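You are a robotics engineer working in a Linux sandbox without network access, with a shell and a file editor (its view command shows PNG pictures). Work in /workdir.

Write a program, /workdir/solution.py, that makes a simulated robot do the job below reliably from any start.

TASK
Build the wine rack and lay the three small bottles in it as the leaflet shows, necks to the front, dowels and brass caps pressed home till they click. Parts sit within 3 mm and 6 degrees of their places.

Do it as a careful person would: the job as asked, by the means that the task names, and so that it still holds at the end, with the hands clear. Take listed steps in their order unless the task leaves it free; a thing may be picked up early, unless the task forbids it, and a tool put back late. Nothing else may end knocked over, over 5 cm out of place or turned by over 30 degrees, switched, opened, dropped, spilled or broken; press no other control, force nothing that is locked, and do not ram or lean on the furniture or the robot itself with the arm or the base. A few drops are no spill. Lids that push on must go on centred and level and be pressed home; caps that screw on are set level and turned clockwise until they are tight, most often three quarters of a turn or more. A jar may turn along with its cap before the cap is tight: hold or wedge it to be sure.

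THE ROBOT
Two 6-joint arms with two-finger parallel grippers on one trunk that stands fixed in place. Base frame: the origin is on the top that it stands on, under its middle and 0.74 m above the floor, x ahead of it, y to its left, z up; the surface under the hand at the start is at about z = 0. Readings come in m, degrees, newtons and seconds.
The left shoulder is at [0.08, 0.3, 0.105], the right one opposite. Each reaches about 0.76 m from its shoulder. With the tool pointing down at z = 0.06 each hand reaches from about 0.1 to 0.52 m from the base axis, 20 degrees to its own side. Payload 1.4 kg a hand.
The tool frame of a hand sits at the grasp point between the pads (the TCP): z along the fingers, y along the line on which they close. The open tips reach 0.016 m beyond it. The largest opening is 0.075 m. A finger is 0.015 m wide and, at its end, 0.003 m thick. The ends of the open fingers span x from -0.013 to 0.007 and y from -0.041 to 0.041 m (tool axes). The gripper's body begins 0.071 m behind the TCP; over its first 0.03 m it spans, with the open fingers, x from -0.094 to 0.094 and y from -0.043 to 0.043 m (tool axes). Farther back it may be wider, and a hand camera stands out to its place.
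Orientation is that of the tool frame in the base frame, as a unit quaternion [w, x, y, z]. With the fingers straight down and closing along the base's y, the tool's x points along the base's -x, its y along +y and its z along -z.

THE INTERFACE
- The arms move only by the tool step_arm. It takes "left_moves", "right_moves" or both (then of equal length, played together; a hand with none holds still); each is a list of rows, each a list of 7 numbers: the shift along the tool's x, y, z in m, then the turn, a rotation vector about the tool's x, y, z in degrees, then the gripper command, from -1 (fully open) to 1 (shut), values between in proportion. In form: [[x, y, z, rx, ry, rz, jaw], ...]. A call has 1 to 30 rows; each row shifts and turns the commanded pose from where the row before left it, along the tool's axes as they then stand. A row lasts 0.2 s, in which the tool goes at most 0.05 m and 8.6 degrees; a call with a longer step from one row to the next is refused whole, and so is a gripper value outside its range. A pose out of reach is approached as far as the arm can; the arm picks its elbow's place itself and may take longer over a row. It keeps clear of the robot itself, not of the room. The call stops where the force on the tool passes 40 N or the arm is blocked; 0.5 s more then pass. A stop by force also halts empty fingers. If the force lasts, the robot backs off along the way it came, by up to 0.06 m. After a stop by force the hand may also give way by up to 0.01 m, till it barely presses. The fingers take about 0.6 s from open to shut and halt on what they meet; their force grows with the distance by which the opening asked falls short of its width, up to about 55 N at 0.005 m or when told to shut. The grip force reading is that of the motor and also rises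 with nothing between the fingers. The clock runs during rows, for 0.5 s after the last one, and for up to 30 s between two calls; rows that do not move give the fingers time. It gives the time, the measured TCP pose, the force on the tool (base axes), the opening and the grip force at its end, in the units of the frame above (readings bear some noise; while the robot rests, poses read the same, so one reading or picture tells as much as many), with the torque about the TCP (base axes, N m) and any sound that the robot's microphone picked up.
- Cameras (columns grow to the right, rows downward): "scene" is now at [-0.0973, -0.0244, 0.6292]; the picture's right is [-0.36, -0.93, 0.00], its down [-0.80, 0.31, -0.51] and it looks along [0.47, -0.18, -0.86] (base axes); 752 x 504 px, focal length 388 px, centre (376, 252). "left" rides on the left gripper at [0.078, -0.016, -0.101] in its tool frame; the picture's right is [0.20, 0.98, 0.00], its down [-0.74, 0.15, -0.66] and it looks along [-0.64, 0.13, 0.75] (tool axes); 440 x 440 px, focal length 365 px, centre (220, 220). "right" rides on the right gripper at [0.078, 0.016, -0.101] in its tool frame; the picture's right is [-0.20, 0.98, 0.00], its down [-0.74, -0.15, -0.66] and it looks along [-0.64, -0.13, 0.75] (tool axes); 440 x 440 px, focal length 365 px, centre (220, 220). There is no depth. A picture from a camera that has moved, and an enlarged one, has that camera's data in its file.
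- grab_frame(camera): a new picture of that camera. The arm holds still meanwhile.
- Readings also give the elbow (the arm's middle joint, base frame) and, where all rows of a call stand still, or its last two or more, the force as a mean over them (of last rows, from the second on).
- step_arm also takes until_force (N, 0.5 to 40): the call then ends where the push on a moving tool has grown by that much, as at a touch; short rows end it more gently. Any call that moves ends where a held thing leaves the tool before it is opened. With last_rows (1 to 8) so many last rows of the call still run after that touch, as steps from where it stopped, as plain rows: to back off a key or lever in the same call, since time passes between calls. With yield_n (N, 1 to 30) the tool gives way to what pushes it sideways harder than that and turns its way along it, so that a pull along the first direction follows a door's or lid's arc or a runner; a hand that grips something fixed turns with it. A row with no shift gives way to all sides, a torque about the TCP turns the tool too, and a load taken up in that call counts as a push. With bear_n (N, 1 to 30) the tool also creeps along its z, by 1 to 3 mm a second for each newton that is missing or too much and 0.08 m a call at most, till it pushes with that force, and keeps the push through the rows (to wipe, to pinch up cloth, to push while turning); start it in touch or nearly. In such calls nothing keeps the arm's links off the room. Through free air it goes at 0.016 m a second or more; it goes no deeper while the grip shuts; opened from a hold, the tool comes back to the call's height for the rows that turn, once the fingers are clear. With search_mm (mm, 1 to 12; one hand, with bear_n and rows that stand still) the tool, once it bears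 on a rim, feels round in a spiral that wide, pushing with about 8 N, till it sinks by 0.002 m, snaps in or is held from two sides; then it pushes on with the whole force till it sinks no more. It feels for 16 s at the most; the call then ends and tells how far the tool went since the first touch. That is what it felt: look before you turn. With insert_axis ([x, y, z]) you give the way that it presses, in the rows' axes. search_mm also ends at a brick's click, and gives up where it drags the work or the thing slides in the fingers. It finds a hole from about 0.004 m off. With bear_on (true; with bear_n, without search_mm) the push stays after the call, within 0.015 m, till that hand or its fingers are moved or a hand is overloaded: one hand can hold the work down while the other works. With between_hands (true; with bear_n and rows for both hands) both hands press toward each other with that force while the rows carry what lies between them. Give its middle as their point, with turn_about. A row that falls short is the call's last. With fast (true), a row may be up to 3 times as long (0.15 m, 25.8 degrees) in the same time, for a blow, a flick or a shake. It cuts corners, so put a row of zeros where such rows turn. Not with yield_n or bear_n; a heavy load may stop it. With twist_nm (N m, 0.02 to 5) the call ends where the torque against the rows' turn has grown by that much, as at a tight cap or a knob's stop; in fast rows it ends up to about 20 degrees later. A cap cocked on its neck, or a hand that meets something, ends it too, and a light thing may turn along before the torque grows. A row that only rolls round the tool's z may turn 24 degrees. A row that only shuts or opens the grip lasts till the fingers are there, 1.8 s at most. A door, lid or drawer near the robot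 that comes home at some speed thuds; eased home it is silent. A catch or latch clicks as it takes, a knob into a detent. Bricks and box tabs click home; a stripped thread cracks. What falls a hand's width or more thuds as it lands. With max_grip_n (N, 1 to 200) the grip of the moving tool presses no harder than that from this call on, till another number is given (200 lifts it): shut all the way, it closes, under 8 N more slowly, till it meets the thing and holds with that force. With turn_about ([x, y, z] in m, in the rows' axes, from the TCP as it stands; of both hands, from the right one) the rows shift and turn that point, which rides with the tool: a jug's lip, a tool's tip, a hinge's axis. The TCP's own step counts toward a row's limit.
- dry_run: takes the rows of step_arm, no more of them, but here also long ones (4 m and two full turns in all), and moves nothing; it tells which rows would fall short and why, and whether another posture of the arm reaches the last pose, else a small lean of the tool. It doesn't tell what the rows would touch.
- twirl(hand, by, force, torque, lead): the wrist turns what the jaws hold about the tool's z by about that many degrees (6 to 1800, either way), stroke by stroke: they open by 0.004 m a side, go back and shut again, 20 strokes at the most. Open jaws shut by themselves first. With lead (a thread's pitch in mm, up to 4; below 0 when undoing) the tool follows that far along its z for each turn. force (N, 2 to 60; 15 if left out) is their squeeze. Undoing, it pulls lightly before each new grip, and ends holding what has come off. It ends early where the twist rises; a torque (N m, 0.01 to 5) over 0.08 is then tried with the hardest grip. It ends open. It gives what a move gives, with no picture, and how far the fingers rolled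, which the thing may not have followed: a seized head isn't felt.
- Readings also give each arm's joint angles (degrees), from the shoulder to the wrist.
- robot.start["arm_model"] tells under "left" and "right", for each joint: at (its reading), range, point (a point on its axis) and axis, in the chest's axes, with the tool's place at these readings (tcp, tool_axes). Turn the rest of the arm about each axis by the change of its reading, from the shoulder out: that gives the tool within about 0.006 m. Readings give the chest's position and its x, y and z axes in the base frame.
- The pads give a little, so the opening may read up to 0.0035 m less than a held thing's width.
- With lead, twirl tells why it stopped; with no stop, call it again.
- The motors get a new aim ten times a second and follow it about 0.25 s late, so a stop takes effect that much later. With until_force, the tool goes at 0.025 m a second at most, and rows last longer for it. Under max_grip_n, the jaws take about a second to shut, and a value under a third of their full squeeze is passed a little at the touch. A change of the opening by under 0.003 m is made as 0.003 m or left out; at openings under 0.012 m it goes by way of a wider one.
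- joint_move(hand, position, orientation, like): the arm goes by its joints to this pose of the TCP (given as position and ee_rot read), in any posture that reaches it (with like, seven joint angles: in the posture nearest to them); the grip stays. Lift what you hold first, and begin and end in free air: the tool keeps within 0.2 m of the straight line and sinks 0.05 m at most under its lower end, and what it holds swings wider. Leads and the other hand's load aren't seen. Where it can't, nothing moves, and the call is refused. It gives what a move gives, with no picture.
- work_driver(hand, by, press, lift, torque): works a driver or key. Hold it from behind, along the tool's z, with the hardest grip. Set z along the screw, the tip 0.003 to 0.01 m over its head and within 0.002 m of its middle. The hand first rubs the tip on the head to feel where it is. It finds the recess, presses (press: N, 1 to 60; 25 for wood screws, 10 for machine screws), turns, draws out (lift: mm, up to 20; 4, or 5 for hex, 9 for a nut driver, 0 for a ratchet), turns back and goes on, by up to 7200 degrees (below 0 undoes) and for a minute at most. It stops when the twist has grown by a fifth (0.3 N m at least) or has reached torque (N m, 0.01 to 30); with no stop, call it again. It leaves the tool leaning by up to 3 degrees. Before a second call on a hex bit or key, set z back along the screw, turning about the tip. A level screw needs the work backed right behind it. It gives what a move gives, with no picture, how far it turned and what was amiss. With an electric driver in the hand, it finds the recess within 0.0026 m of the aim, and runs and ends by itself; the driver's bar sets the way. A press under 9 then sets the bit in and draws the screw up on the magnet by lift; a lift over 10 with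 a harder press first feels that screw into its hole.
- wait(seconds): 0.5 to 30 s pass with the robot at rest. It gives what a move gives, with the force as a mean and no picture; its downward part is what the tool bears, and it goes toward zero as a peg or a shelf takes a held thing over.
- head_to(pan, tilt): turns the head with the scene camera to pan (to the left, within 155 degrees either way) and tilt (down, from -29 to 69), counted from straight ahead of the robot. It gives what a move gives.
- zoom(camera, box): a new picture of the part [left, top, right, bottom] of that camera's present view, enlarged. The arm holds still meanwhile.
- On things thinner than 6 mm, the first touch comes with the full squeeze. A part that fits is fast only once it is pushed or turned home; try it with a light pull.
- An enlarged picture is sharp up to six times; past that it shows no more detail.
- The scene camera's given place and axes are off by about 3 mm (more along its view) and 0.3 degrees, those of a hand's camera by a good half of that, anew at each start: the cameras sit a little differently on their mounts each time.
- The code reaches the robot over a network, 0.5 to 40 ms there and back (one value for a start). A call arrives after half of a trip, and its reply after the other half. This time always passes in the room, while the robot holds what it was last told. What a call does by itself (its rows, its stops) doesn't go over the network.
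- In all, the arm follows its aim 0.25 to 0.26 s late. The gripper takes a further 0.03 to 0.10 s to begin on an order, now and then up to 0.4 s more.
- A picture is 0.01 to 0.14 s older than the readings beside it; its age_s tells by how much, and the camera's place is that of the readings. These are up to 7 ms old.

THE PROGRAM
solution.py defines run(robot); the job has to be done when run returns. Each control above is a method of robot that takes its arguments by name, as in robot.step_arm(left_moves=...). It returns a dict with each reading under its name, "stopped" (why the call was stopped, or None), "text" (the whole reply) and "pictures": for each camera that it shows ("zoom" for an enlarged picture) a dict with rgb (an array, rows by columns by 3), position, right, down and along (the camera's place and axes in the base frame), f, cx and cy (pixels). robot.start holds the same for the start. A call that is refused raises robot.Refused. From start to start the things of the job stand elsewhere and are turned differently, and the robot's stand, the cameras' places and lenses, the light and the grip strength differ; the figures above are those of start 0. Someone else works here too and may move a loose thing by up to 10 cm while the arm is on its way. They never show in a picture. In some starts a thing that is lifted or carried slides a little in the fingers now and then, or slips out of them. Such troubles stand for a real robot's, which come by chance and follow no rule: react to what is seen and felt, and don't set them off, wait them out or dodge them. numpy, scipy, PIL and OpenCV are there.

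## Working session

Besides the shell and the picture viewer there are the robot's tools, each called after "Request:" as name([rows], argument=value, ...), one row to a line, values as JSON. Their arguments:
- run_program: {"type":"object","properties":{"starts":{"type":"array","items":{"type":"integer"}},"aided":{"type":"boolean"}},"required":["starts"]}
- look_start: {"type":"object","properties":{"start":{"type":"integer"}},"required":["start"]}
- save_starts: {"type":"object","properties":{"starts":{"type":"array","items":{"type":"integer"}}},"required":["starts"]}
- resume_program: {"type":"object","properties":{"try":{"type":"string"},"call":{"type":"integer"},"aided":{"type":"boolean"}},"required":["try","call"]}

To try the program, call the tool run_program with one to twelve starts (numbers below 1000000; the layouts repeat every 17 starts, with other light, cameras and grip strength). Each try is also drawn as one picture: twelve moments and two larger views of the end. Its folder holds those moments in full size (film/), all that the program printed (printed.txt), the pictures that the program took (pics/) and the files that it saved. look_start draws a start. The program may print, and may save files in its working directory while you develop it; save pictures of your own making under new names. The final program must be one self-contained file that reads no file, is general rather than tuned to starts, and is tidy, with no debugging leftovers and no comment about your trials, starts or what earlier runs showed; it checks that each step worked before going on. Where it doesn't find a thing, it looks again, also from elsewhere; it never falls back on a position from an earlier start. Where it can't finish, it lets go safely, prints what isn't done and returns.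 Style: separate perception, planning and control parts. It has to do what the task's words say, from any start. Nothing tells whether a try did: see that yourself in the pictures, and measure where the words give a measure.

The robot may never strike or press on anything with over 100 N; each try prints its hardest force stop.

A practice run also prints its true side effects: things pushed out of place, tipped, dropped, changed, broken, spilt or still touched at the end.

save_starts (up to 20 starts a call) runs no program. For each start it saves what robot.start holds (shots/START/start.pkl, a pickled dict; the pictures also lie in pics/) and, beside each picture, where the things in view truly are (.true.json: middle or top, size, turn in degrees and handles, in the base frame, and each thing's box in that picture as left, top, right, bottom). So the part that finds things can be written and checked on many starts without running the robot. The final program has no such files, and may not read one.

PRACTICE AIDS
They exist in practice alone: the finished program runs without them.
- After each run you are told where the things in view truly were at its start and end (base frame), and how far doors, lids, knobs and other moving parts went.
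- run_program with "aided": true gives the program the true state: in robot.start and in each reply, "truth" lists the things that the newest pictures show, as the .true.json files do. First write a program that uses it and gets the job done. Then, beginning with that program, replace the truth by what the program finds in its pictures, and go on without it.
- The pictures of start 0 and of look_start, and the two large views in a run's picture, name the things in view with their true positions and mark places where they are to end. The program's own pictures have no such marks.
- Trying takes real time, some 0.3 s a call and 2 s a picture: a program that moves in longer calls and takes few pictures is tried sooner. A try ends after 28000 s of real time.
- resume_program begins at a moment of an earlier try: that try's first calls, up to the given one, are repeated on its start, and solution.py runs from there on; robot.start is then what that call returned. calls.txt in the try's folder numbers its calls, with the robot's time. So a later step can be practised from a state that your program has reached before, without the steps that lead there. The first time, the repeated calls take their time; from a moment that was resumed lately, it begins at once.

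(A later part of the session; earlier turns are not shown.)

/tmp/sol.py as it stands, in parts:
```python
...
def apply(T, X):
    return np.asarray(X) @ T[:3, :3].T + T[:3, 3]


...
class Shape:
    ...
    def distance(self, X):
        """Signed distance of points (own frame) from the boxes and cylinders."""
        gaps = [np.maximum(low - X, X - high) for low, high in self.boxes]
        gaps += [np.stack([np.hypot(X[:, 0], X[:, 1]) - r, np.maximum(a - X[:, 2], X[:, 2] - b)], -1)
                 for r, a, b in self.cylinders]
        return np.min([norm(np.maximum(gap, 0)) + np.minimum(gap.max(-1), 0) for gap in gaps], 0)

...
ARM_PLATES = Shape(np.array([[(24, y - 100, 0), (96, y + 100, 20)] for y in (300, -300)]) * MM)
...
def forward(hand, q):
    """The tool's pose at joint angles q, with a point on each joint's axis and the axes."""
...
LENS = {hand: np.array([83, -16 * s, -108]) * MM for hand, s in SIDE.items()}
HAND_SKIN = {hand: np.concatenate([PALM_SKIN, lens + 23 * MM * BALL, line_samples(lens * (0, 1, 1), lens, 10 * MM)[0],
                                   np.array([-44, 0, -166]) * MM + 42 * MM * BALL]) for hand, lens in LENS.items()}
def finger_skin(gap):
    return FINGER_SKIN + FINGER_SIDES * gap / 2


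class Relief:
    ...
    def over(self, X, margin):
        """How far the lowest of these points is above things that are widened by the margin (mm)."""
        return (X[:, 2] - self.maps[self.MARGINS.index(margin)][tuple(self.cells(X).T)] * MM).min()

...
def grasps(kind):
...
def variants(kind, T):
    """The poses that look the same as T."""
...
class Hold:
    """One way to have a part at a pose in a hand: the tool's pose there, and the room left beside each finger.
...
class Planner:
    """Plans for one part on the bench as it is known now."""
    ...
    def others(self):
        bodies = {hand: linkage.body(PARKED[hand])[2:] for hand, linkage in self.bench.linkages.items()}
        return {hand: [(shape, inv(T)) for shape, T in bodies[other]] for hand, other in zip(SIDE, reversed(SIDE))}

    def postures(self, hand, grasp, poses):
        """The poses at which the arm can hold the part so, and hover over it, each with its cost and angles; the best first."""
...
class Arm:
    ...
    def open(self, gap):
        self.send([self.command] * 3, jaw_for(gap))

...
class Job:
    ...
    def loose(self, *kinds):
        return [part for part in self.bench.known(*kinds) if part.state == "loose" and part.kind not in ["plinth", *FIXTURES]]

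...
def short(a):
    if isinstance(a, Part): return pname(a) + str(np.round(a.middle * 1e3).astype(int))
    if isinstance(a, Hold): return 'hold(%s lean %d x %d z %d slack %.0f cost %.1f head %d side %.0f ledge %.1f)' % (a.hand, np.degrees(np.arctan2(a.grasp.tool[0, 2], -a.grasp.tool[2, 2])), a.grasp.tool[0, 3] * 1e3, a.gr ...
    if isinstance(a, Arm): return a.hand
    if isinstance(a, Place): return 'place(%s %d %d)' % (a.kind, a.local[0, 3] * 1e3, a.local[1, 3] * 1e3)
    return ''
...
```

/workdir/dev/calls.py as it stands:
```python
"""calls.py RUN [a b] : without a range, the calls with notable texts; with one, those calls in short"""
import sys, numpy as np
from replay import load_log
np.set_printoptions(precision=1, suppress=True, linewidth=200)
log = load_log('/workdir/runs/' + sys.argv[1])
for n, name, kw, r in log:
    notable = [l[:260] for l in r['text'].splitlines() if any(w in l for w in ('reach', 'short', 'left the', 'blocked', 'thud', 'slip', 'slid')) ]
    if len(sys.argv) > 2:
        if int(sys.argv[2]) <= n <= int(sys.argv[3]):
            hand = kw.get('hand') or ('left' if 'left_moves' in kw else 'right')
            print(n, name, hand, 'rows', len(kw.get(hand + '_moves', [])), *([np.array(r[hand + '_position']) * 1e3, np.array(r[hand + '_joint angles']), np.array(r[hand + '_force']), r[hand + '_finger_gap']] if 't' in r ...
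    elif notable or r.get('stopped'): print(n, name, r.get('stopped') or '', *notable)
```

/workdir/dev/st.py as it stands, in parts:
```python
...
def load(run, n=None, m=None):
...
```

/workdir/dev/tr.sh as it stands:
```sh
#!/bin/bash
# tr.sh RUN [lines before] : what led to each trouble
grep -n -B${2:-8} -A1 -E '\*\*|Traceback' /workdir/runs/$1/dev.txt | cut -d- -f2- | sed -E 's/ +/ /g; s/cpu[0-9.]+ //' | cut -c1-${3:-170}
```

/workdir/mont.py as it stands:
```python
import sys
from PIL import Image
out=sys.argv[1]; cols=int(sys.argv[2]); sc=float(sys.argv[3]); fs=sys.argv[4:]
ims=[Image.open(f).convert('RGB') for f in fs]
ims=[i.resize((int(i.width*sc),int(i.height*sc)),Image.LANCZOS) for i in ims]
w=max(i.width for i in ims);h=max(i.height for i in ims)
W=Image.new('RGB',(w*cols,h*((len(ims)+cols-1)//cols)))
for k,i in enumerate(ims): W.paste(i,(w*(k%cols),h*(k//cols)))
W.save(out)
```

View /workdir/runs/023_start141/v191.jpg

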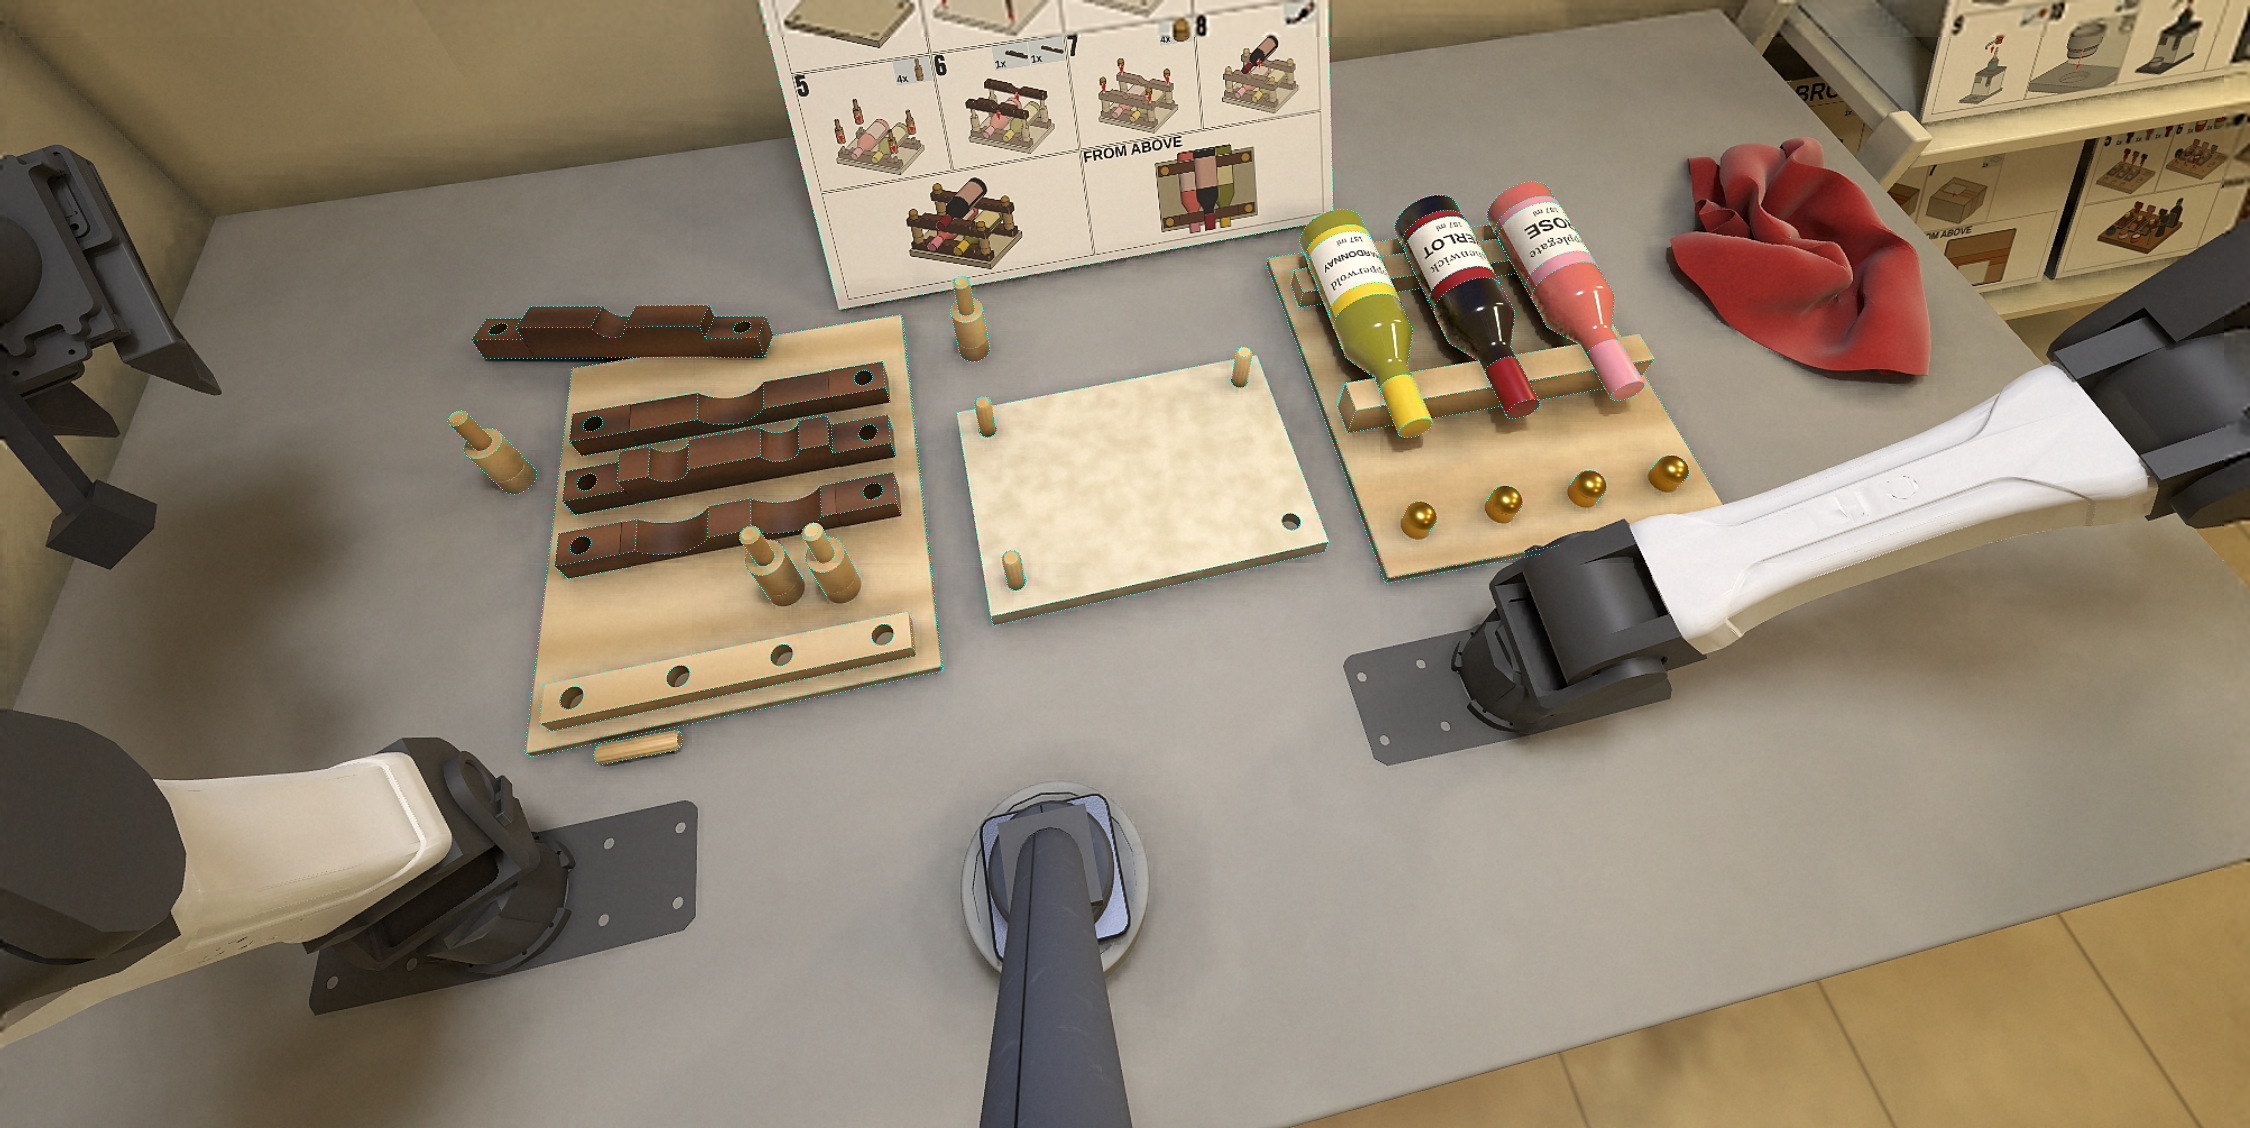

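```bash
cd /workdir && sed -n 140,275p src/10_geometry.py; sed -n 1,181p src/20_models.py | grep -n -E "ARM_PLATES|PARKED|ASIDE|def body|WORK_AREA" ; grep -n -A22 "def body" src/*.py; cat layouts.txt | grep -i dowel | cut -c1-200 | head -40
```

```text
        return np.min([norm(np.maximum(gap, 0)) + np.minimum(gap.max(-1), 0) for gap in gaps], 0)

    def top(self, T, X):
        """The heights of the solid's flat-faced pieces at the pose T over these places; zero beside them."""
        X, height = apply(inv(T), X * (1, 1, 0)), np.zeros(len(X))
        for normals, limits in self.hulls:
            rate = normals @ T[2, :3] + 1e-12
            t = (limits - X @ normals.T) / rate
            low, high = t[:, rate < 0].max(1), t[:, rate > 0].min(1)
            height = np.maximum(height, high * (low < high))
        return height

    @cached_property
    def core(self):
        """The skin, drawn in toward the long axis."""
        size = self.high - self.low
        return self.middle + (self.skin - self.middle) * np.where(size == size.max(), 1, 0.4)

    def outward(self, X):
        """The directions away from the solid's core at points of its surface."""
        depth = (self.high - self.low).min() / 2
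        return unit(X - np.clip(X, self.low + depth, self.high - depth))

    def outline(self, eye, step):
        """Visible edge points, their tangents and their weights (own frame)."""
        X, D, W = zip(*self.edges(eye, step))
        W = np.concatenate([np.full(len(x), w) for x, w in zip(X, W)])
        X, D = np.concatenate(X), np.concatenate(D)
        seen = ~self.hides(eye, X, -0.5 * MM)
        return X[seen], D[seen], W[seen]


class Turned(Shape):
    """A body of revolution about z; its profile lists (radius, z, weight as a crease) in mm."""

    def __init__(self, profile, cylinders):
        super().__init__(cylinders=np.array(cylinders) * MM)
        self.profile = np.array(profile, float) * [MM, MM, 1]
        side = np.diff(self.profile[:, :2], axis=0)
        self.normals = unit(np.c_[side[:, 1], -side[:, 0]])
        self.radius, self.length = self.profile[:, :2].max(0)
        heights = np.linspace(0, self.length, int(self.length / (6 * MM)) + 2)
        radii = np.interp(heights, self.profile[1:-1, 1] + 1e-9 * np.arange(len(profile) - 2), self.profile[1:-1, 0])
        self.skin = np.concatenate([circle_samples([0, 0, z], r, 8 * MM)[0] for r, z in zip(radii, heights)])

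    def edges(self, eye, step):
        reach = np.hypot(eye[0], eye[1]) + 1e-9
        for (r0, z0, _), (r1, z1, _), (nr, nz) in zip(self.profile, self.profile[1:], self.normals):
            c = (nr * r0 - nz * (eye[2] - z0)) / (nr * reach) if abs(nr) > 1e-6 else 2
            if abs(c) < 1 and np.hypot(r1 - r0, z1 - z0) > 0.4 * step:
                for a in bearing(eye) + np.arccos(c) * np.array([-1, 1]):
                    u = np.array([np.cos(a), np.sin(a)])
                    yield *line_samples([*(r0 * u), z0], [*(r1 * u), z1], step), 1.0
        for (r, z, crease), below, above in zip(self.profile[1:-1], self.normals, self.normals[1:]):
            X, D, out = circle_samples([0, 0, z], r, step)
            sight = eye - X
            view = np.c_[(sight * out).sum(1), sight[:, 2]]
            a, b = view @ below > 0, view @ above > 0
            if below[0] * above[1] - below[1] * above[0] > 1e-6:
                yield X[a != b], D[a != b], 1.0
            if crease:
                yield X[a & b], D[a & b], crease


class Bar(Shape):
    """A side profile (x, z) drawn out along y, with upright holes (x, y, top, radius); all in mm."""

    def __init__(self, profile, width, boxes, holes=()):
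        self.profile, self.half = np.array(profile, float) * MM, width / 2 * MM
        super().__init__([([x0 * MM, -self.half, 0], [x1 * MM, self.half, top * MM]) for x0, x1, top in boxes])
        self.holes = np.array(holes, float).reshape(-1, 4) * MM
        rim = np.concatenate([line_samples(p, q, 8 * MM)[0] for p, q in zip(self.profile, np.roll(self.profile, -1, 0))])
        self.skin = np.concatenate([np.insert(np.r_[rim, self.profile], 1, y, 1) for y in (-self.half, 0, self.half)])

    @cache
    def creases(self, step):
        """Points and tangents along all edges, the two faces that meet at each, and the faces' normals and limits."""
        P, side = np.insert(self.profile, 1, 0, 1), self.half * EY
        Q, count = np.roll(P, -1, 0), len(P)
        normals = np.r_[unit(np.cross(EY, Q - P)), [-EY, EY]]
        lines = [(P[i] + s * side, Q[i] + s * side, (i, count + (s > 0))) for i in range(count) for s in (-1, 1)]
        lines += [(P[i] - side, P[i] + side, (i, (i - 1) % count)) for i in range(count) if normals[i] @ normals[(i - 1) % count] < 0.8]
        X, D = zip(*(line_samples(a, b, step) for a, b, _ in lines))
        faces = np.repeat([pair for *_, pair in lines], [len(x) for x in X], 0)
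        return np.concatenate(X), np.concatenate(D), faces, normals, (normals * np.r_[P, [-side, side]]).sum(1)

    def edges(self, eye, step):
        X, D, faces, normals, limits = self.creases(2 ** (round(4 * np.log2(step)) / 4))
        front = normals @ eye > limits
        shown, foot = front[faces].sum(1), (faces == 0).any(1) & ~front[0]
        for chosen, weight in (((shown > 0) & foot, 0.3), (shown == 2, 0.6), ((shown == 1) & ~foot, 1.0)):
            yield X[chosen], D[chosen], weight
        for x, y, top, radius in self.holes:
            if not 0 < eye[2] < top:
                yield *circle_samples([x, y, top if eye[2] > 0 else 0], radius, step * 0.6)[:2], 1.0


class Group(Shape):
    """Bars at poses that keep their sides along the axes."""

    def __init__(self, *members):
        self.members = members
        super().__init__([np.sort(apply(T, box), 0) for bar, T in members for box in bar.boxes])
        self.skin = np.concatenate([apply(T, bar.skin) for bar, T in members])

    def edges(self, eye, step):
        for bar, T in self.members:
            for X, D, weight in bar.edges(apply(inv(T), eye), step):
                yield apply(T, X), D @ T[:3, :3].T, weight


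class Loft(Shape):
    """Rectangles (z, x0, x1, y0, y1) in mm, from high z to low, joined by flat faces; the first ones give edges."""

    def __init__(self, sections, edged):
        self.rings = np.array([[(x0, y0, z), (x1, y0, z), (x1, y1, z), (x0, y1, z)] for z, x0, x1, y0, y1 in sections]) * MM
        self.edged, hulls = edged, []
        for a, b in zip(self.rings, self.rings[1:]):
            normals = np.r_[unit(np.cross(b - a, np.roll(a, -1, 0) - a)), [EZ, -EZ]]
            hulls.append((normals, (normals * np.r_[a, a[:1], b[:1]]).sum(1)))
        super().__init__(hulls=hulls, corners=self.rings.reshape(-1, 3))
        lines = [(a[k], b[k]) for a, b in zip(self.rings, self.rings[1:]) for k in range(4)]
        lines += [(a[k] + share * (a[k + 1] - a[k]), b[k] + share * (b[k + 1] - b[k]))
                  for a, b in zip(self.rings, self.rings[1:]) for k in (0, 2) for share in (1 / 3, 2 / 3)]
        self.skin = np.concatenate([self.rings[0]] + [line_samples(a, b, 7 * MM)[0] for a, b in lines])

    def edges(self, eye, step):
        for i, (a, b, (normals, limits)) in enumerate(zip(self.rings[:self.edged], self.rings[1:], self.hulls)):
            front = normals @ eye > limits
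            for k in range(4):
                if front[k] != front[(k - 1) % 4]:
                    yield *line_samples(a[k], b[k], step), 1.0
                if i == 0 and front[k] != front[4]:
                    yield *line_samples(a[k], a[(k + 1) % 4], step / 3), 1.0


115:WORK_AREA = np.array([(-0.04, -0.66), (0.56, 0.46)])
125:ARM_PLATES = Shape(np.array([[(24, y - 100, 0), (96, y + 100, 20)] for y in (300, -300)]) * MM)
129:PARKED = {"left": np.array([-25, -20, 100, 70, 90, 0]) * DEG, "right": np.array([-30, -10, 90, 65, 90, 0]) * DEG}
130:ASIDE = list(np.array([[-95, 0, 80, 60, 90, 0], [-95, 50, 30, 70, 90, 0]]) * DEG)
src/40_belief.py:153:    def body(self, angles):
src/40_belief.py-154-        """The arm as shapes with their poses."""
src/40_belief.py-155-        T, points = self.at(angles), forward(self.hand, angles)[1]
src/40_belief.py-156-        pieces = [(finger.shape, T @ finger.local) for finger in self.fingers] + [(PALM, T), (HAND_CAMERA, T)]
src/40_belief.py-157-        joints = [points[0] * (1, 1, 0), *points[1:4], points[5]]
src/40_belief.py-158-        for a, b in zip(joints, joints[1:]):
src/40_belief.py-159-            axis = unit(b - a)
src/40_belief.py-160-            along = pose(rot(unit(np.cross(EZ, axis)), np.arccos(axis[2])), a)
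src/40_belief.py-161-            pieces.append((Shape(cylinders=[(0.036, -0.035, norm(b - a) + 0.035)]), along))
src/40_belief.py-162-        return pieces
src/40_belief.py-163-
src/40_belief.py-164-
src/40_belief.py-165-class Match:
src/40_belief.py-166-    """The outcome of laying parts on a picture: a new mean and covariance, and how well each part's edges were met."""
src/40_belief.py-167-
src/40_belief.py-168-    def __init__(self, mean, cov, support, seen):
src/40_belief.py-169-        self.mean, self.cov, self.support, self.seen = mean, cov, support, seen
src/40_belief.py-170-
src/40_belief.py-171-
src/40_belief.py-172-STRETCH = 0.7 * MM * 24 * MM
src/40_belief.py-173-
src/40_belief.py-174-
src/40_belief.py-175-def align(belief, view, camera, parts, covers, slide=()):
   beech dowel [0.212, 0.032, 0.035] -90.0 0 [0.012, 0.012, 0.048] 
   beech dowel [0.212, 0.094, 0.035] -90.0 0 [0.012, 0.012, 0.048] 
   beech dowel [0.212, 0.156, 0.035] -90.0 0 [0.012, 0.012, 0.048] 
   beech dowel [0.212, 0.218, 0.035] -90.0 0 [0.012, 0.012, 0.048] 
   beech dowel [0.194, 0.011, 0.015] 22.0 90 [0.012, 0.012, 0.048] 
   beech dowel [0.212, 0.094, 0.035] -90.0 0 [0.012, 0.012, 0.048] 
   beech dowel [0.212, 0.156, 0.035] -90.0 0 [0.012, 0.012, 0.048] 
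   beech dowel [0.212, 0.218, 0.035] -90.0 0 [0.012, 0.012, 0.048] 
   beech dowel [0.193, -0.035, 0.006] 67.0 90 [0.012, 0.012, 0.048] 
   beech dowel [0.212, 0.094, 0.035] -90.0 0 [0.012, 0.012, 0.048] 
   beech dowel [0.212, 0.156, 0.035] -90.0 0 [0.012, 0.012, 0.048] 
   beech dowel [0.212, 0.218, 0.035] -90.0 0 [0.012, 0.012, 0.048] 
   beech dowel [0.212, 0.032, 0.035] -90.0 0 [0.012, 0.012, 0.048] 
   beech dowel [0.212, 0.094, 0.035] -90.0 0 [0.012, 0.012, 0.048] 
   beech dowel [0.212, 0.156, 0.035] -90.0 0 [0.012, 0.012, 0.048] 
   beech dowel [0.212, 0.218, 0.035] -90.0 0 [0.012, 0.012, 0.048] 
   beech dowel [0.212, 0.044, 0.035] -90.0 0 [0.012, 0.012, 0.048] 
   beech dowel [0.212, 0.106, 0.035] -90.0 0 [0.012, 0.012, 0.048] 
   beech dowel [0.212, 0.168, 0.035] -90.0 0 [0.012, 0.012, 0.048] 
   beech dowel [0.13, 0.234, 0.006] 179.0 90 [0.012, 0.012, 0.048] 
   beech dowel [0.162, 0.144, 0.035] -90.0 0 [0.012, 0.012, 0.048] 
   beech dowel [0.162, 0.206, 0.035] -90.0 0 [0.012, 0.012, 0.048] 
   beech dowel [0.212, 0.094, 0.035] -90.0 0 [0.012, 0.012, 0.048] 
   beech dowel [0.212, 0.156, 0.035] -90.0 0 [0.012, 0.012, 0.048] 
   beech dowel [0.212, 0.218, 0.035] -90.0 0 [0.012, 0.012, 0.048] 
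   beech dowel [0.158, 0.099, 0.006] 2.0 90 [0.012, 0.012, 0.048] 
   beech dowel [0.212, 0.032, 0.035] -90.0 0 [0.012, 0.012, 0.048] 
   beech dowel [0.212, 0.156, 0.035] -90.0 0 [0.012, 0.012, 0.048] 
   beech dowel [0.212, 0.218, 0.035] -90.0 0 [0.012, 0.012, 0.048] 
   beech dowel [0.208, 0.095, 0.035] -92.0 0 [0.012, 0.012, 0.048] 
   beech dowel [0.211, 0.157, 0.035] -92.0 0 [0.012, 0.012, 0.048] 
   beech dowel [0.213, 0.219, 0.035] -92.0 0 [0.012, 0.012, 0.048] 
   beech dowel [0.235, 0.04, 0.015] -46.0 90 [0.012, 0.012, 0.048] 
   beech dowel [0.207, 0.168, 0.035] -88.0 0 [0.012, 0.012, 0.048] 
   beech dowel [0.209, 0.106, 0.035] -88.0 0 [0.012, 0.012, 0.048] 
   beech dowel [0.211, 0.044, 0.035] -88.0 0 [0.012, 0.012, 0.048] 
   beech dowel [0.192, 0.021, 0.015] -178.0 90 [0.012, 0.012, 0.048] 
   beech dowel [0.212, 0.094, 0.035] -90.0 0 [0.012, 0.012, 0.048] 
   beech dowel [0.212, 0.156, 0.035] -90.0 0 [0.012, 0.012, 0.048] 
   beech dowel [0.212, 0.218, 0.035] -90.0 0 [0.012, 0.012, 0.048] 
```

```bash
cd /workdir/dev && cat > why2.py <<'E'
import sys,numpy as np,st
m,job=st.load(sys.argv[1],int(sys.argv[2]));b=job.bench
np.set_printoptions(precision=0,suppress=True,linewidth=200)
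part=[p for p in job.loose('dowel') if p.toppled][0]
pl=m.Planner(b,part);poses=m.variants(part.kind,part.pose)
hand='right'
for g in m.grasps(part.kind):
    for cost,P,ang in pl.postures(hand,g,poses):
        T0=P@g.tool
        if pl.relief.over(m.apply(T0,m.HAND_SKIN[hand]),6)<0: continue
        T,J,_=m.forward(hand,ang)
        print(m.short(m.Hold(hand,g,P,0,cost))[5:30],'true',T0[:3,3]*1e3,'read',T[:3,3]*1e3,'q',np.degrees(ang))
        for nm,X in (('fing',m.finger_skin(.02)),('palm',m.PALM_SKIN),('lens',m.LENS[hand][None])):
            X=m.apply(T,X)
            print('    ',nm,'plate %.0f'%(1e3*m.ARM_PLATES.distance(X).min()),'col %.0f'%(1e3*np.hypot(X[:,0]-.06,X[:,1]-.3).min()),np.array([1e3*sh.distance(m.apply(S,X)).min() for sh,S in pl.others[hand]]))
E
python why2.py 023_start141 178 | head -24; python - <<'E'
import pickle,collections,re
D=pickle.load(open('/workdir/runs/020_start107/dry.pkl','rb'))
print(len(D));c=collections.Counter((h,re.sub(r'[\d.]+','#',t)[:260]) for h,q,t in D)
for k,v in c.most_common(12):print(v,k)
E
grep -l dry_run /workdir/dev/*.py
```

```text
right lean -70 x 11 z 38  true [134. 224.  17.] read [126. 242.  26.] q [80. 56. 45. 55. 76. -9.]
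     fing plate 15 col 42 [190. 148. -14.  -8. 222. 228.]
     palm plate 57 col 36 [160. 110. -16. -14. 167. 194.]
     lens plate 110 col 192 [324. 272. 158. 159. 289. 359.]
right lean -52 x 10 z 38  true [132. 224.  16.] read [123. 239.  32.] q [83. 36. 87. 15. 88. -8.]
     fing plate 13 col 36 [191. 134.   4.  -1. 199. 226.]
     palm plate 44 col 30 [181. 122.   1.  -5. 166. 214.]
     lens plate 101 col 201 [363. 310. 167. 174. 316. 400.]
right lean -52 x 10 z 38  true [134. 224.  16.] read [126. 240.  29.] q [79. 37. 85. 16. 75. -4.]
     fing plate 15 col 54 [185. 140.  10.  14. 205. 225.]
     palm plate 49 col 47 [172. 129.   5.   8. 183. 212.]
     lens plate 103 col 203 [359. 308. 169. 175. 321. 396.]
right lean -46 x 10 z 38  true [132. 224.  16.] read [123. 239.  32.] q [83. 32. 96.  3. 87. -8.]
     fing plate 13 col 46 [194. 137.  16.  10. 196. 229.]
     palm plate 41 col 40 [187. 131.  13.   6. 174. 222.]
     lens plate 100 col 203 [373. 321. 168. 178. 328. 410.]
right lean -46 x 10 z 38  true [134. 224.  15.] read [126. 239.  30.] q [79. 34. 94.  4. 75. -2.]
     fing plate 15 col 61 [188. 143.  21.  23. 203. 228.]
     palm plate 45 col 55 [180. 137.  17.  17. 183. 219.]
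     lens plate 101 col 205 [370. 319. 170. 179. 331. 408.]
right lean -52 x 10 z 24  true [134. 238.  16.] read [126. 254.  30.] q [79. 40. 80. 18. 76. -4.]
     fing plate 15 col 47 [179. 135.  -0.   5. 205. 218.]
     palm plate 49 col 41 [164. 120.  -1.  -1. 180. 204.]
     lens plate 90 col 190 [349. 298. 155. 161. 315. 387.]
550
145 ('left', 'every row is in reach')
111 ('left', "left hand would fall short: row # (row #: the arm would meet the robot's body; short by # m and # degrees; no clear posture reaches the last pose from here)")
101 ('right', 'every row is in reach')
43 ('right', "right hand would fall short: row # (row #: the arm would meet the robot's body; short by # m and # degrees; no clear posture reaches the last pose from here)")
32 ('right', 'right hand would fall short: row # (row #: the arm would meet the other arm; short by # m and # degrees; no clear posture reaches the last pose from here)')
28 ('left', "left hand would fall short: row # (row #: the arm would meet the robot's body; short by # m and # degrees; no clear posture reaches the last pose from here; it does with the tool turned by [#, #, #] degrees about the base axes)")
18 ('left', "left hand would fall short: row # (row #: the arm would meet the robot's body; short by # m and # degrees; no clear posture reaches the last pose from here; it does with the tool turned by [-#, #, #] degrees about the base axes)")
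14 ('left', "left hand would fall short: row # (row #: the arm would meet the robot's body; short by # m and # degrees; no clear posture reaches the last pose from here; it does with the tool turned by [#, #, -#] degrees about the base axes)")
12 ('right', "right hand would fall short: row # (row #: the arm would meet the robot's body; short by # m and # degrees; no clear posture reaches the last pose from here; it does with the tool turned by [-#, #, #] degrees about the base axes)")
12 ('right', 'right hand would fall short: row # (row #: the arm would meet the other arm; short by # m and # degrees; no clear posture reaches the last pose from here; it does with the tool turned by [#, #, #] degrees about the base axes)')
11 ('right', 'right hand would fall short: row # (row #: the arm would meet the other arm; short by # m and # degrees; no clear posture reaches the last pose from here; it does with the tool turned by [-#, #, #] degrees about the base axes)')
9 ('left', "left hand would fall short: row # (row #: the arm would meet the robot's body; short by # m and # degrees; no clear posture reaches the last pose from here; it does with the tool turned by [-#, #, -#] degrees about the base axes)")
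/workdir/dev/x4.py
/workdir/dev/x_dry.py
```

```bash
cd /workdir && for s in 149 137 146; do echo "=== $s"; dev/tr.sh 023_start$s 7 190 | head -24; done; grep -h "side -\?[1-9]" runs/023_*/dev.txt | cut -c1-160
```

```text
=== 149
109 174s survey
126 184s look scene f1000 n23 
127 190s survey: lost [] merlot [-4.3 -2.4 -0.1] rose [-4.6 -2.7 -0.3] chardonnay [-4. -2.2 0. ]
127 190s inspect dowel3[232 232 12]
130 194s look left f364 n9 dowel3 0.52 d[-1.9 0.5 -1.7]
131 194s look scene f1706 n5 parts_board 0.72|low_back 0.88|post2 0.87|post3 0.82|dowel3 0.51 d[ 0.4 0. -0.4]
131 194s refute dowel3[231 232 10]
89:131 194s ** the dowel is not where it was
131 194s free_hands
-
268 371s grip low_back[313 123 19] hold(right lean 29 x 0 z 19 slack 7 cost 1.3 head 89 side 0 ledge 0.0)
271 376s look right f364 n10 
275 381s close: F [-4. -6.6 0.2] gap 23.6 tool [312.3 123.2 25.4]
277 383s look right f364 n10 low_back 0.79 d[-0.6 0.3 -1. ]
277 383s inhand [-0.2 -0.2 17.4] lean 29.8 roll 0.1 err [-0. -1.4 0.1]
277 383s fit right place(low back rail 0 60)
278 384s DROP low_back[311 122 58] at [314. -39. 178.7]
170:279 389s ** the low back rail slipped out
279 389s free_hands
=== 137
177 264s look right f364 n10 
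178 264s look scene f2003 n3 parts_board 0.60|post0 0.88|dowel3 0.94
178 264s inspect: dowel3[192 11 15] 
178 264s grip dowel3[192 11 15] hold(right lean -90 x 10 z 24 slack 9 cost 0.1 head 21 side 0 ledge 0.0)
181 272s look right f364 n7 
183 275s close: F [1. 1.4 3.7] gap 10.3 tool [185.3 7.3 24.4]
184 277s refute dowel3[192 11 15]
119:184 277s ** the fingers missed the dowel
184 277s free_hands
-
226 350s grip low_back[314 129 19] hold(right lean 20 x 0 z 19 slack 9 cost 1.0 head 89 side 0 ledge 0.0)
229 354s look right f364 n10 
233 360s close: F [2.8 7.2 0.3] gap 23.5 tool [313.7 132. 27.3]
235 362s look right f364 n10 low_back 0.81 d[-0.2 0.6 0.3]
235 362s inhand [ 2.2 -0. 18.2] lean 20.8 roll -0.2 err [-1.8 1.6 -0.5]
235 362s fit right place(low back rail 0 60)
236 363s DROP low_back[313 129 62] at [364.5 44.2 80.4]
155:237 366s ** the low back rail slipped out
237 366s free_hands
=== 146
143 228s look right f364 n11 dowel3 0.71 d[-1.5 2.5 3.4]
144 228s look scene f2166 n3 parts_board 0.59|post1 0.91|dowel3 0.86
144 228s inspect: dowel3[191 20 15] 
144 228s grip dowel3[191 20 15] hold(right lean -52 x 10 z 38 slack 5 cost 5.2 head 92 side 11 ledge 8.8)
147 235s look right f364 n10 
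149 237s look right f364 n10 
152 240s aim: off 1.2 F [-0.5 -2. 4.4] gap 20.6 tool [192. 5.3 39.2]
106:155 245s ** the fingers did not get down to the dowel
155 245s free_hands
-
257 409s grip low_back[312 128 19] hold(left lean 29 x 0 z 19 slack 9 cost 0.7 head -91 side 0 ledge 0.0)
262 418s look left f364 n14 
264 422s close: F [2.7 0.8 5.5] gap 23.5 tool [312.8 128.5 28.1]
266 424s look left f364 n14 low_back 0.78 d[-0. 0.1 -0.6]
266 424s inhand [ 0.1 0.1 19.4] lean 30.2 roll -0.2 err [-0.5 -1.2 0.1]
266 424s fit left place(low back rail 0 60)
267 425s DROP low_back[312 128 62] at [358. 27.7 87.4]
170:268 428s ** the low back rail slipped out
268 428s free_hands
144 228s    grip dowel3[191  20  15] hold(right lean -52 x 10 z 38 slack 5 cost 5.2 head 92 side 11 ledge 8.8)
```

```bash
cd /workdir && ls runs/023_start137/v18*.jpg runs/023_start137/v19*.jpg runs/023_start137/v20*.jpg runs/023_start146/v14*.jpg runs/023_start146/v15*.jpg runs/023_start146/v17*.jpg; sed -n 108,135p runs/023_start137/dev.txt | cut -c1-150;  sed -n 96,125p runs/023_start146/dev.txt | cut -c1-150; python dev/calls.py 023_start146 150 156
```

```text
runs/023_start137/v181.jpg
runs/023_start137/v196.jpg
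runs/023_start137/v200.jpg
runs/023_start137/v206.jpg
runs/023_start137/v209.jpg
runs/023_start146/v143.jpg
runs/023_start146/v144.jpg
runs/023_start146/v147.jpg
runs/023_start146/v149.jpg
runs/023_start146/v172.jpg
runs/023_start146/v177.jpg
runs/023_start146/v178.jpg
169 249s    fit: dowel2 at [ 95.1 -60.2   3.7] ax [-0.6 -0.2] err [-1.5 -0.4 -0.4] plinth err [-1.6 -0.4  0.2]
169 249s   == advance 3 cpu 43 merlot [-4.  -1.2 -0.1] rose [-4.1 -1.3 -0.2]
169 249s   inspect dowel3[190  10  15]
172 253s     look left f364 n9 cpu0.2 dowel3 0.83 d[1.8 1.  0.7]
177 264s     look right f364 n10 cpu0.2 
178 264s     look scene f2003 n3 cpu0.1 parts_board 0.60|post0 0.88|dowel3 0.94
178 264s    inspect: dowel3[192  11  15] 
178 264s    grip dowel3[192  11  15] hold(right lean -90 x 10 z 24 slack 9 cost 0.1 head 21 side 0 ledge 0.0)
181 272s      look right f364 n7 cpu0.1 
183 275s      close: F [1.  1.4 3.7] gap 10.3 tool [185.3   7.3  24.4]
184 277s     refute dowel3[192  11  15]
184 277s     **  the fingers missed the dowel
184 277s  free_hands
186 280s   == advance 3 cpu 48 post2 [-5.5 -4.7 -1. ] post3 [-4.4 -4.5 -0.9] post1 [-4.5 -4.7 -0.9] low_back [-4.5 -3.7 -0. ] low_neck [-4.5 -2.9 -0.1
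186 280s   survey
196 289s    look scene f1000 n22 cpu0.3 parts_board 0.15|low_back 0.18|low_neck 0.20|top_back 0.29|top_neck 0.23|post1 0.14|post2 0.19|post3 0.14
197 313s    survey: lost [] merlot [-4.  -0.9 -0.1] rose [-4.1 -1.2 -0.2]
197 313s    grip dowel3[194  13  33] hold(right lean 14 x 0 z 37 slack 9 cost 0.9 head 74 side 0 ledge 0.0)
200 319s      look right f364 n11 cpu0.1 
204 324s      close: F [-4.1 -7.2 -0.1] gap 10.5 tool [194.9  13.3  47.3]
206 326s     look right f364 n11 cpu0.1 dowel3 0.69 d[-0.5  0.2 -0.4]
206 326s       inhand [ 0.5 -0.2 38.2] lean 15.4 roll -0.9 
206 326s   fit right place(dowel 95 60)
209 330s     look right f364 n9 cpu0.1 dowel3 0.57 d[-0.2  0.9 -0.3]
209 330s       inhand [ 0.5 -0.1 38.2] lean 15.6 roll -0.9 
209 330s    thread right place(dowel 95 60) 
211 332s      look right f872 n4 cpu0.0 plinth 0.94|dowel3 0.77 d[ 0.4 -0.6  0.4]
211 332s        inhand [ 0.5  0.5 38.1] lean 15.9 roll -0.6 
133 209s   == advance 3 cpu 45 merlot [-3.7 -2.2 -0.1] rose [-3.8 -2.3 -0.2] chardonnay [-3.5 -2.   0. ]
133 209s   inspect dowel3[190  20   6]
138 218s     look left f364 n10 cpu0.2 dowel3 0.68 d[ 2.7 -2.6  5. ]
143 228s     look right f364 n11 cpu0.2 dowel3 0.71 d[-1.5  2.5  3.4]
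144 228s     look scene f2166 n3 cpu0.0 parts_board 0.59|post1 0.91|dowel3 0.86
144 228s    inspect: dowel3[191  20  15] 
144 228s    grip dowel3[191  20  15] hold(right lean -52 x 10 z 38 slack 5 cost 5.2 head 92 side 11 ledge 8.8)
147 235s      look right f364 n10 cpu0.1 
149 237s      look right f364 n10 cpu0.1 
152 240s      aim: off 1.2 F [-0.5 -2.   4.4] gap 20.6 tool [192.    5.3  39.2]
155 245s     **  the fingers did not get down to the dowel
155 245s  free_hands
157 247s   == advance 3 cpu 51 post3 [-2.  -5.8 -0.9] post2 [ 0.6 -6.  -0.8] low_back [-0.3 -5.2 -0.1] low_neck [-0.1 -5.4 -0.2] top_back [-0.2 -4.5 -
157 247s   survey
168 258s    look scene f1000 n23 cpu0.4 parts_board 0.25|low_back 0.29|low_neck 0.33|top_back 0.48|top_neck 0.52|post2 0.13|post3 0.14|dowel3 0.21
169 274s    survey: lost [] top_back [-0.1 -4.4 -0.1] merlot [-4.  -2.2 -0.1] rose [-4.  -2.3 -0.2] chardonnay [-4.  -1.9  0.1]
169 274s   inspect dowel3[187  28   6]
172 279s     look left f364 n11 cpu0.3 dowel3 0.60 d[ 3.5 -3.1  5.5]
177 290s     look right f364 n9 cpu0.2 dowel3 0.81 d[-1.7  2.3  3.3]
178 290s     look scene f2166 n3 cpu0.1 parts_board 0.66|post1 0.91|dowel3 0.79
178 290s    inspect: dowel3[189  27  15] 
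178 290s    grip dowel3[189  27  15] hold(left lean -90 x 10 z 24 slack 7 cost 1.5 head -178 side 0 ledge 0.0)
184 308s      look left f364 n7 cpu0.1 
187 312s      close: F [-3.2  6.   0.5] gap 47.0 tool [190.1  26.4  25.2]
189 314s     look left f364 n7 cpu0.1 dowel3 0.94 d[ 0.5  0.2 -0.7]
189 314s       inhand [10.6 -0.9 24. ] lean -90.0 roll 0.4 
189 314s   put_down left 
192 320s     look left f364 n9 cpu0.1 bottle_board 0.59|dowel3 0.94
192 320s       inhand [10.7 -1.1 24. ] lean -90.0 roll 0.4 
200 330s     look left f364 n10 cpu0.2 dowel3 0.47 d[ 3.6 -2.8  0.4]
150 step_arm right rows 2 [197.8   2.   37.2] [ 58.4  -2.    0.  131.7  18.4  68.7 -28.1] [ 0.1 -0.8  4.1] 0.0206 
151 step_arm right rows 2 [197.9   2.2  37.3] [ 58.3  -2.    0.  131.7  18.3  68.6 -27.6] [-1.5 -1.4  4.8] 0.0206 
152 step_arm right rows 2 [197.6   2.3  37.3] [ 58.3  -2.    0.  131.8  18.3  68.6 -27.5] [-0.5 -2.   4.4] 0.0206 
153 step_arm right rows 3 [196.6   3.   36.9] [ 58.6  -2.    0.  131.8  18.2  68.8 -27.7] [-2.5 -6.6  8.9] 0.0203 
154 step_arm right rows 8 [195.    3.2  37.2] [ 60.2  -3.    0.  132.8  17.   71.7 -26.6] [6.4 2.9 3.4] 0.0206 
155 step_arm right rows 4 [192.7   9.1  36. ] [ 61.2  -3.1   0.  133.9  14.1  72.1 -26.1] [ 3.6 -4.6 13.7] 0.0206 
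156 step_arm right rows 2 [194.    9.2  36.6] [ 61.   -3.1   0.  133.9  14.   72.2 -26.1] [1.1 2.  1.9] 0.0203 ls: cannot access 'runs/023_start146/v15*.jpg': No such file or directory
```

```bash
cd /workdir && python mont.py pics/m.png 3 1.4 runs/023_start137/v181.jpg runs/023_start137/v200.jpg runs/023_start146/v147.jpg runs/023_start146/v149.jpg runs/023_start146/v177.jpg runs/023_start146/v184.jpg
```

```text
(no output)
```

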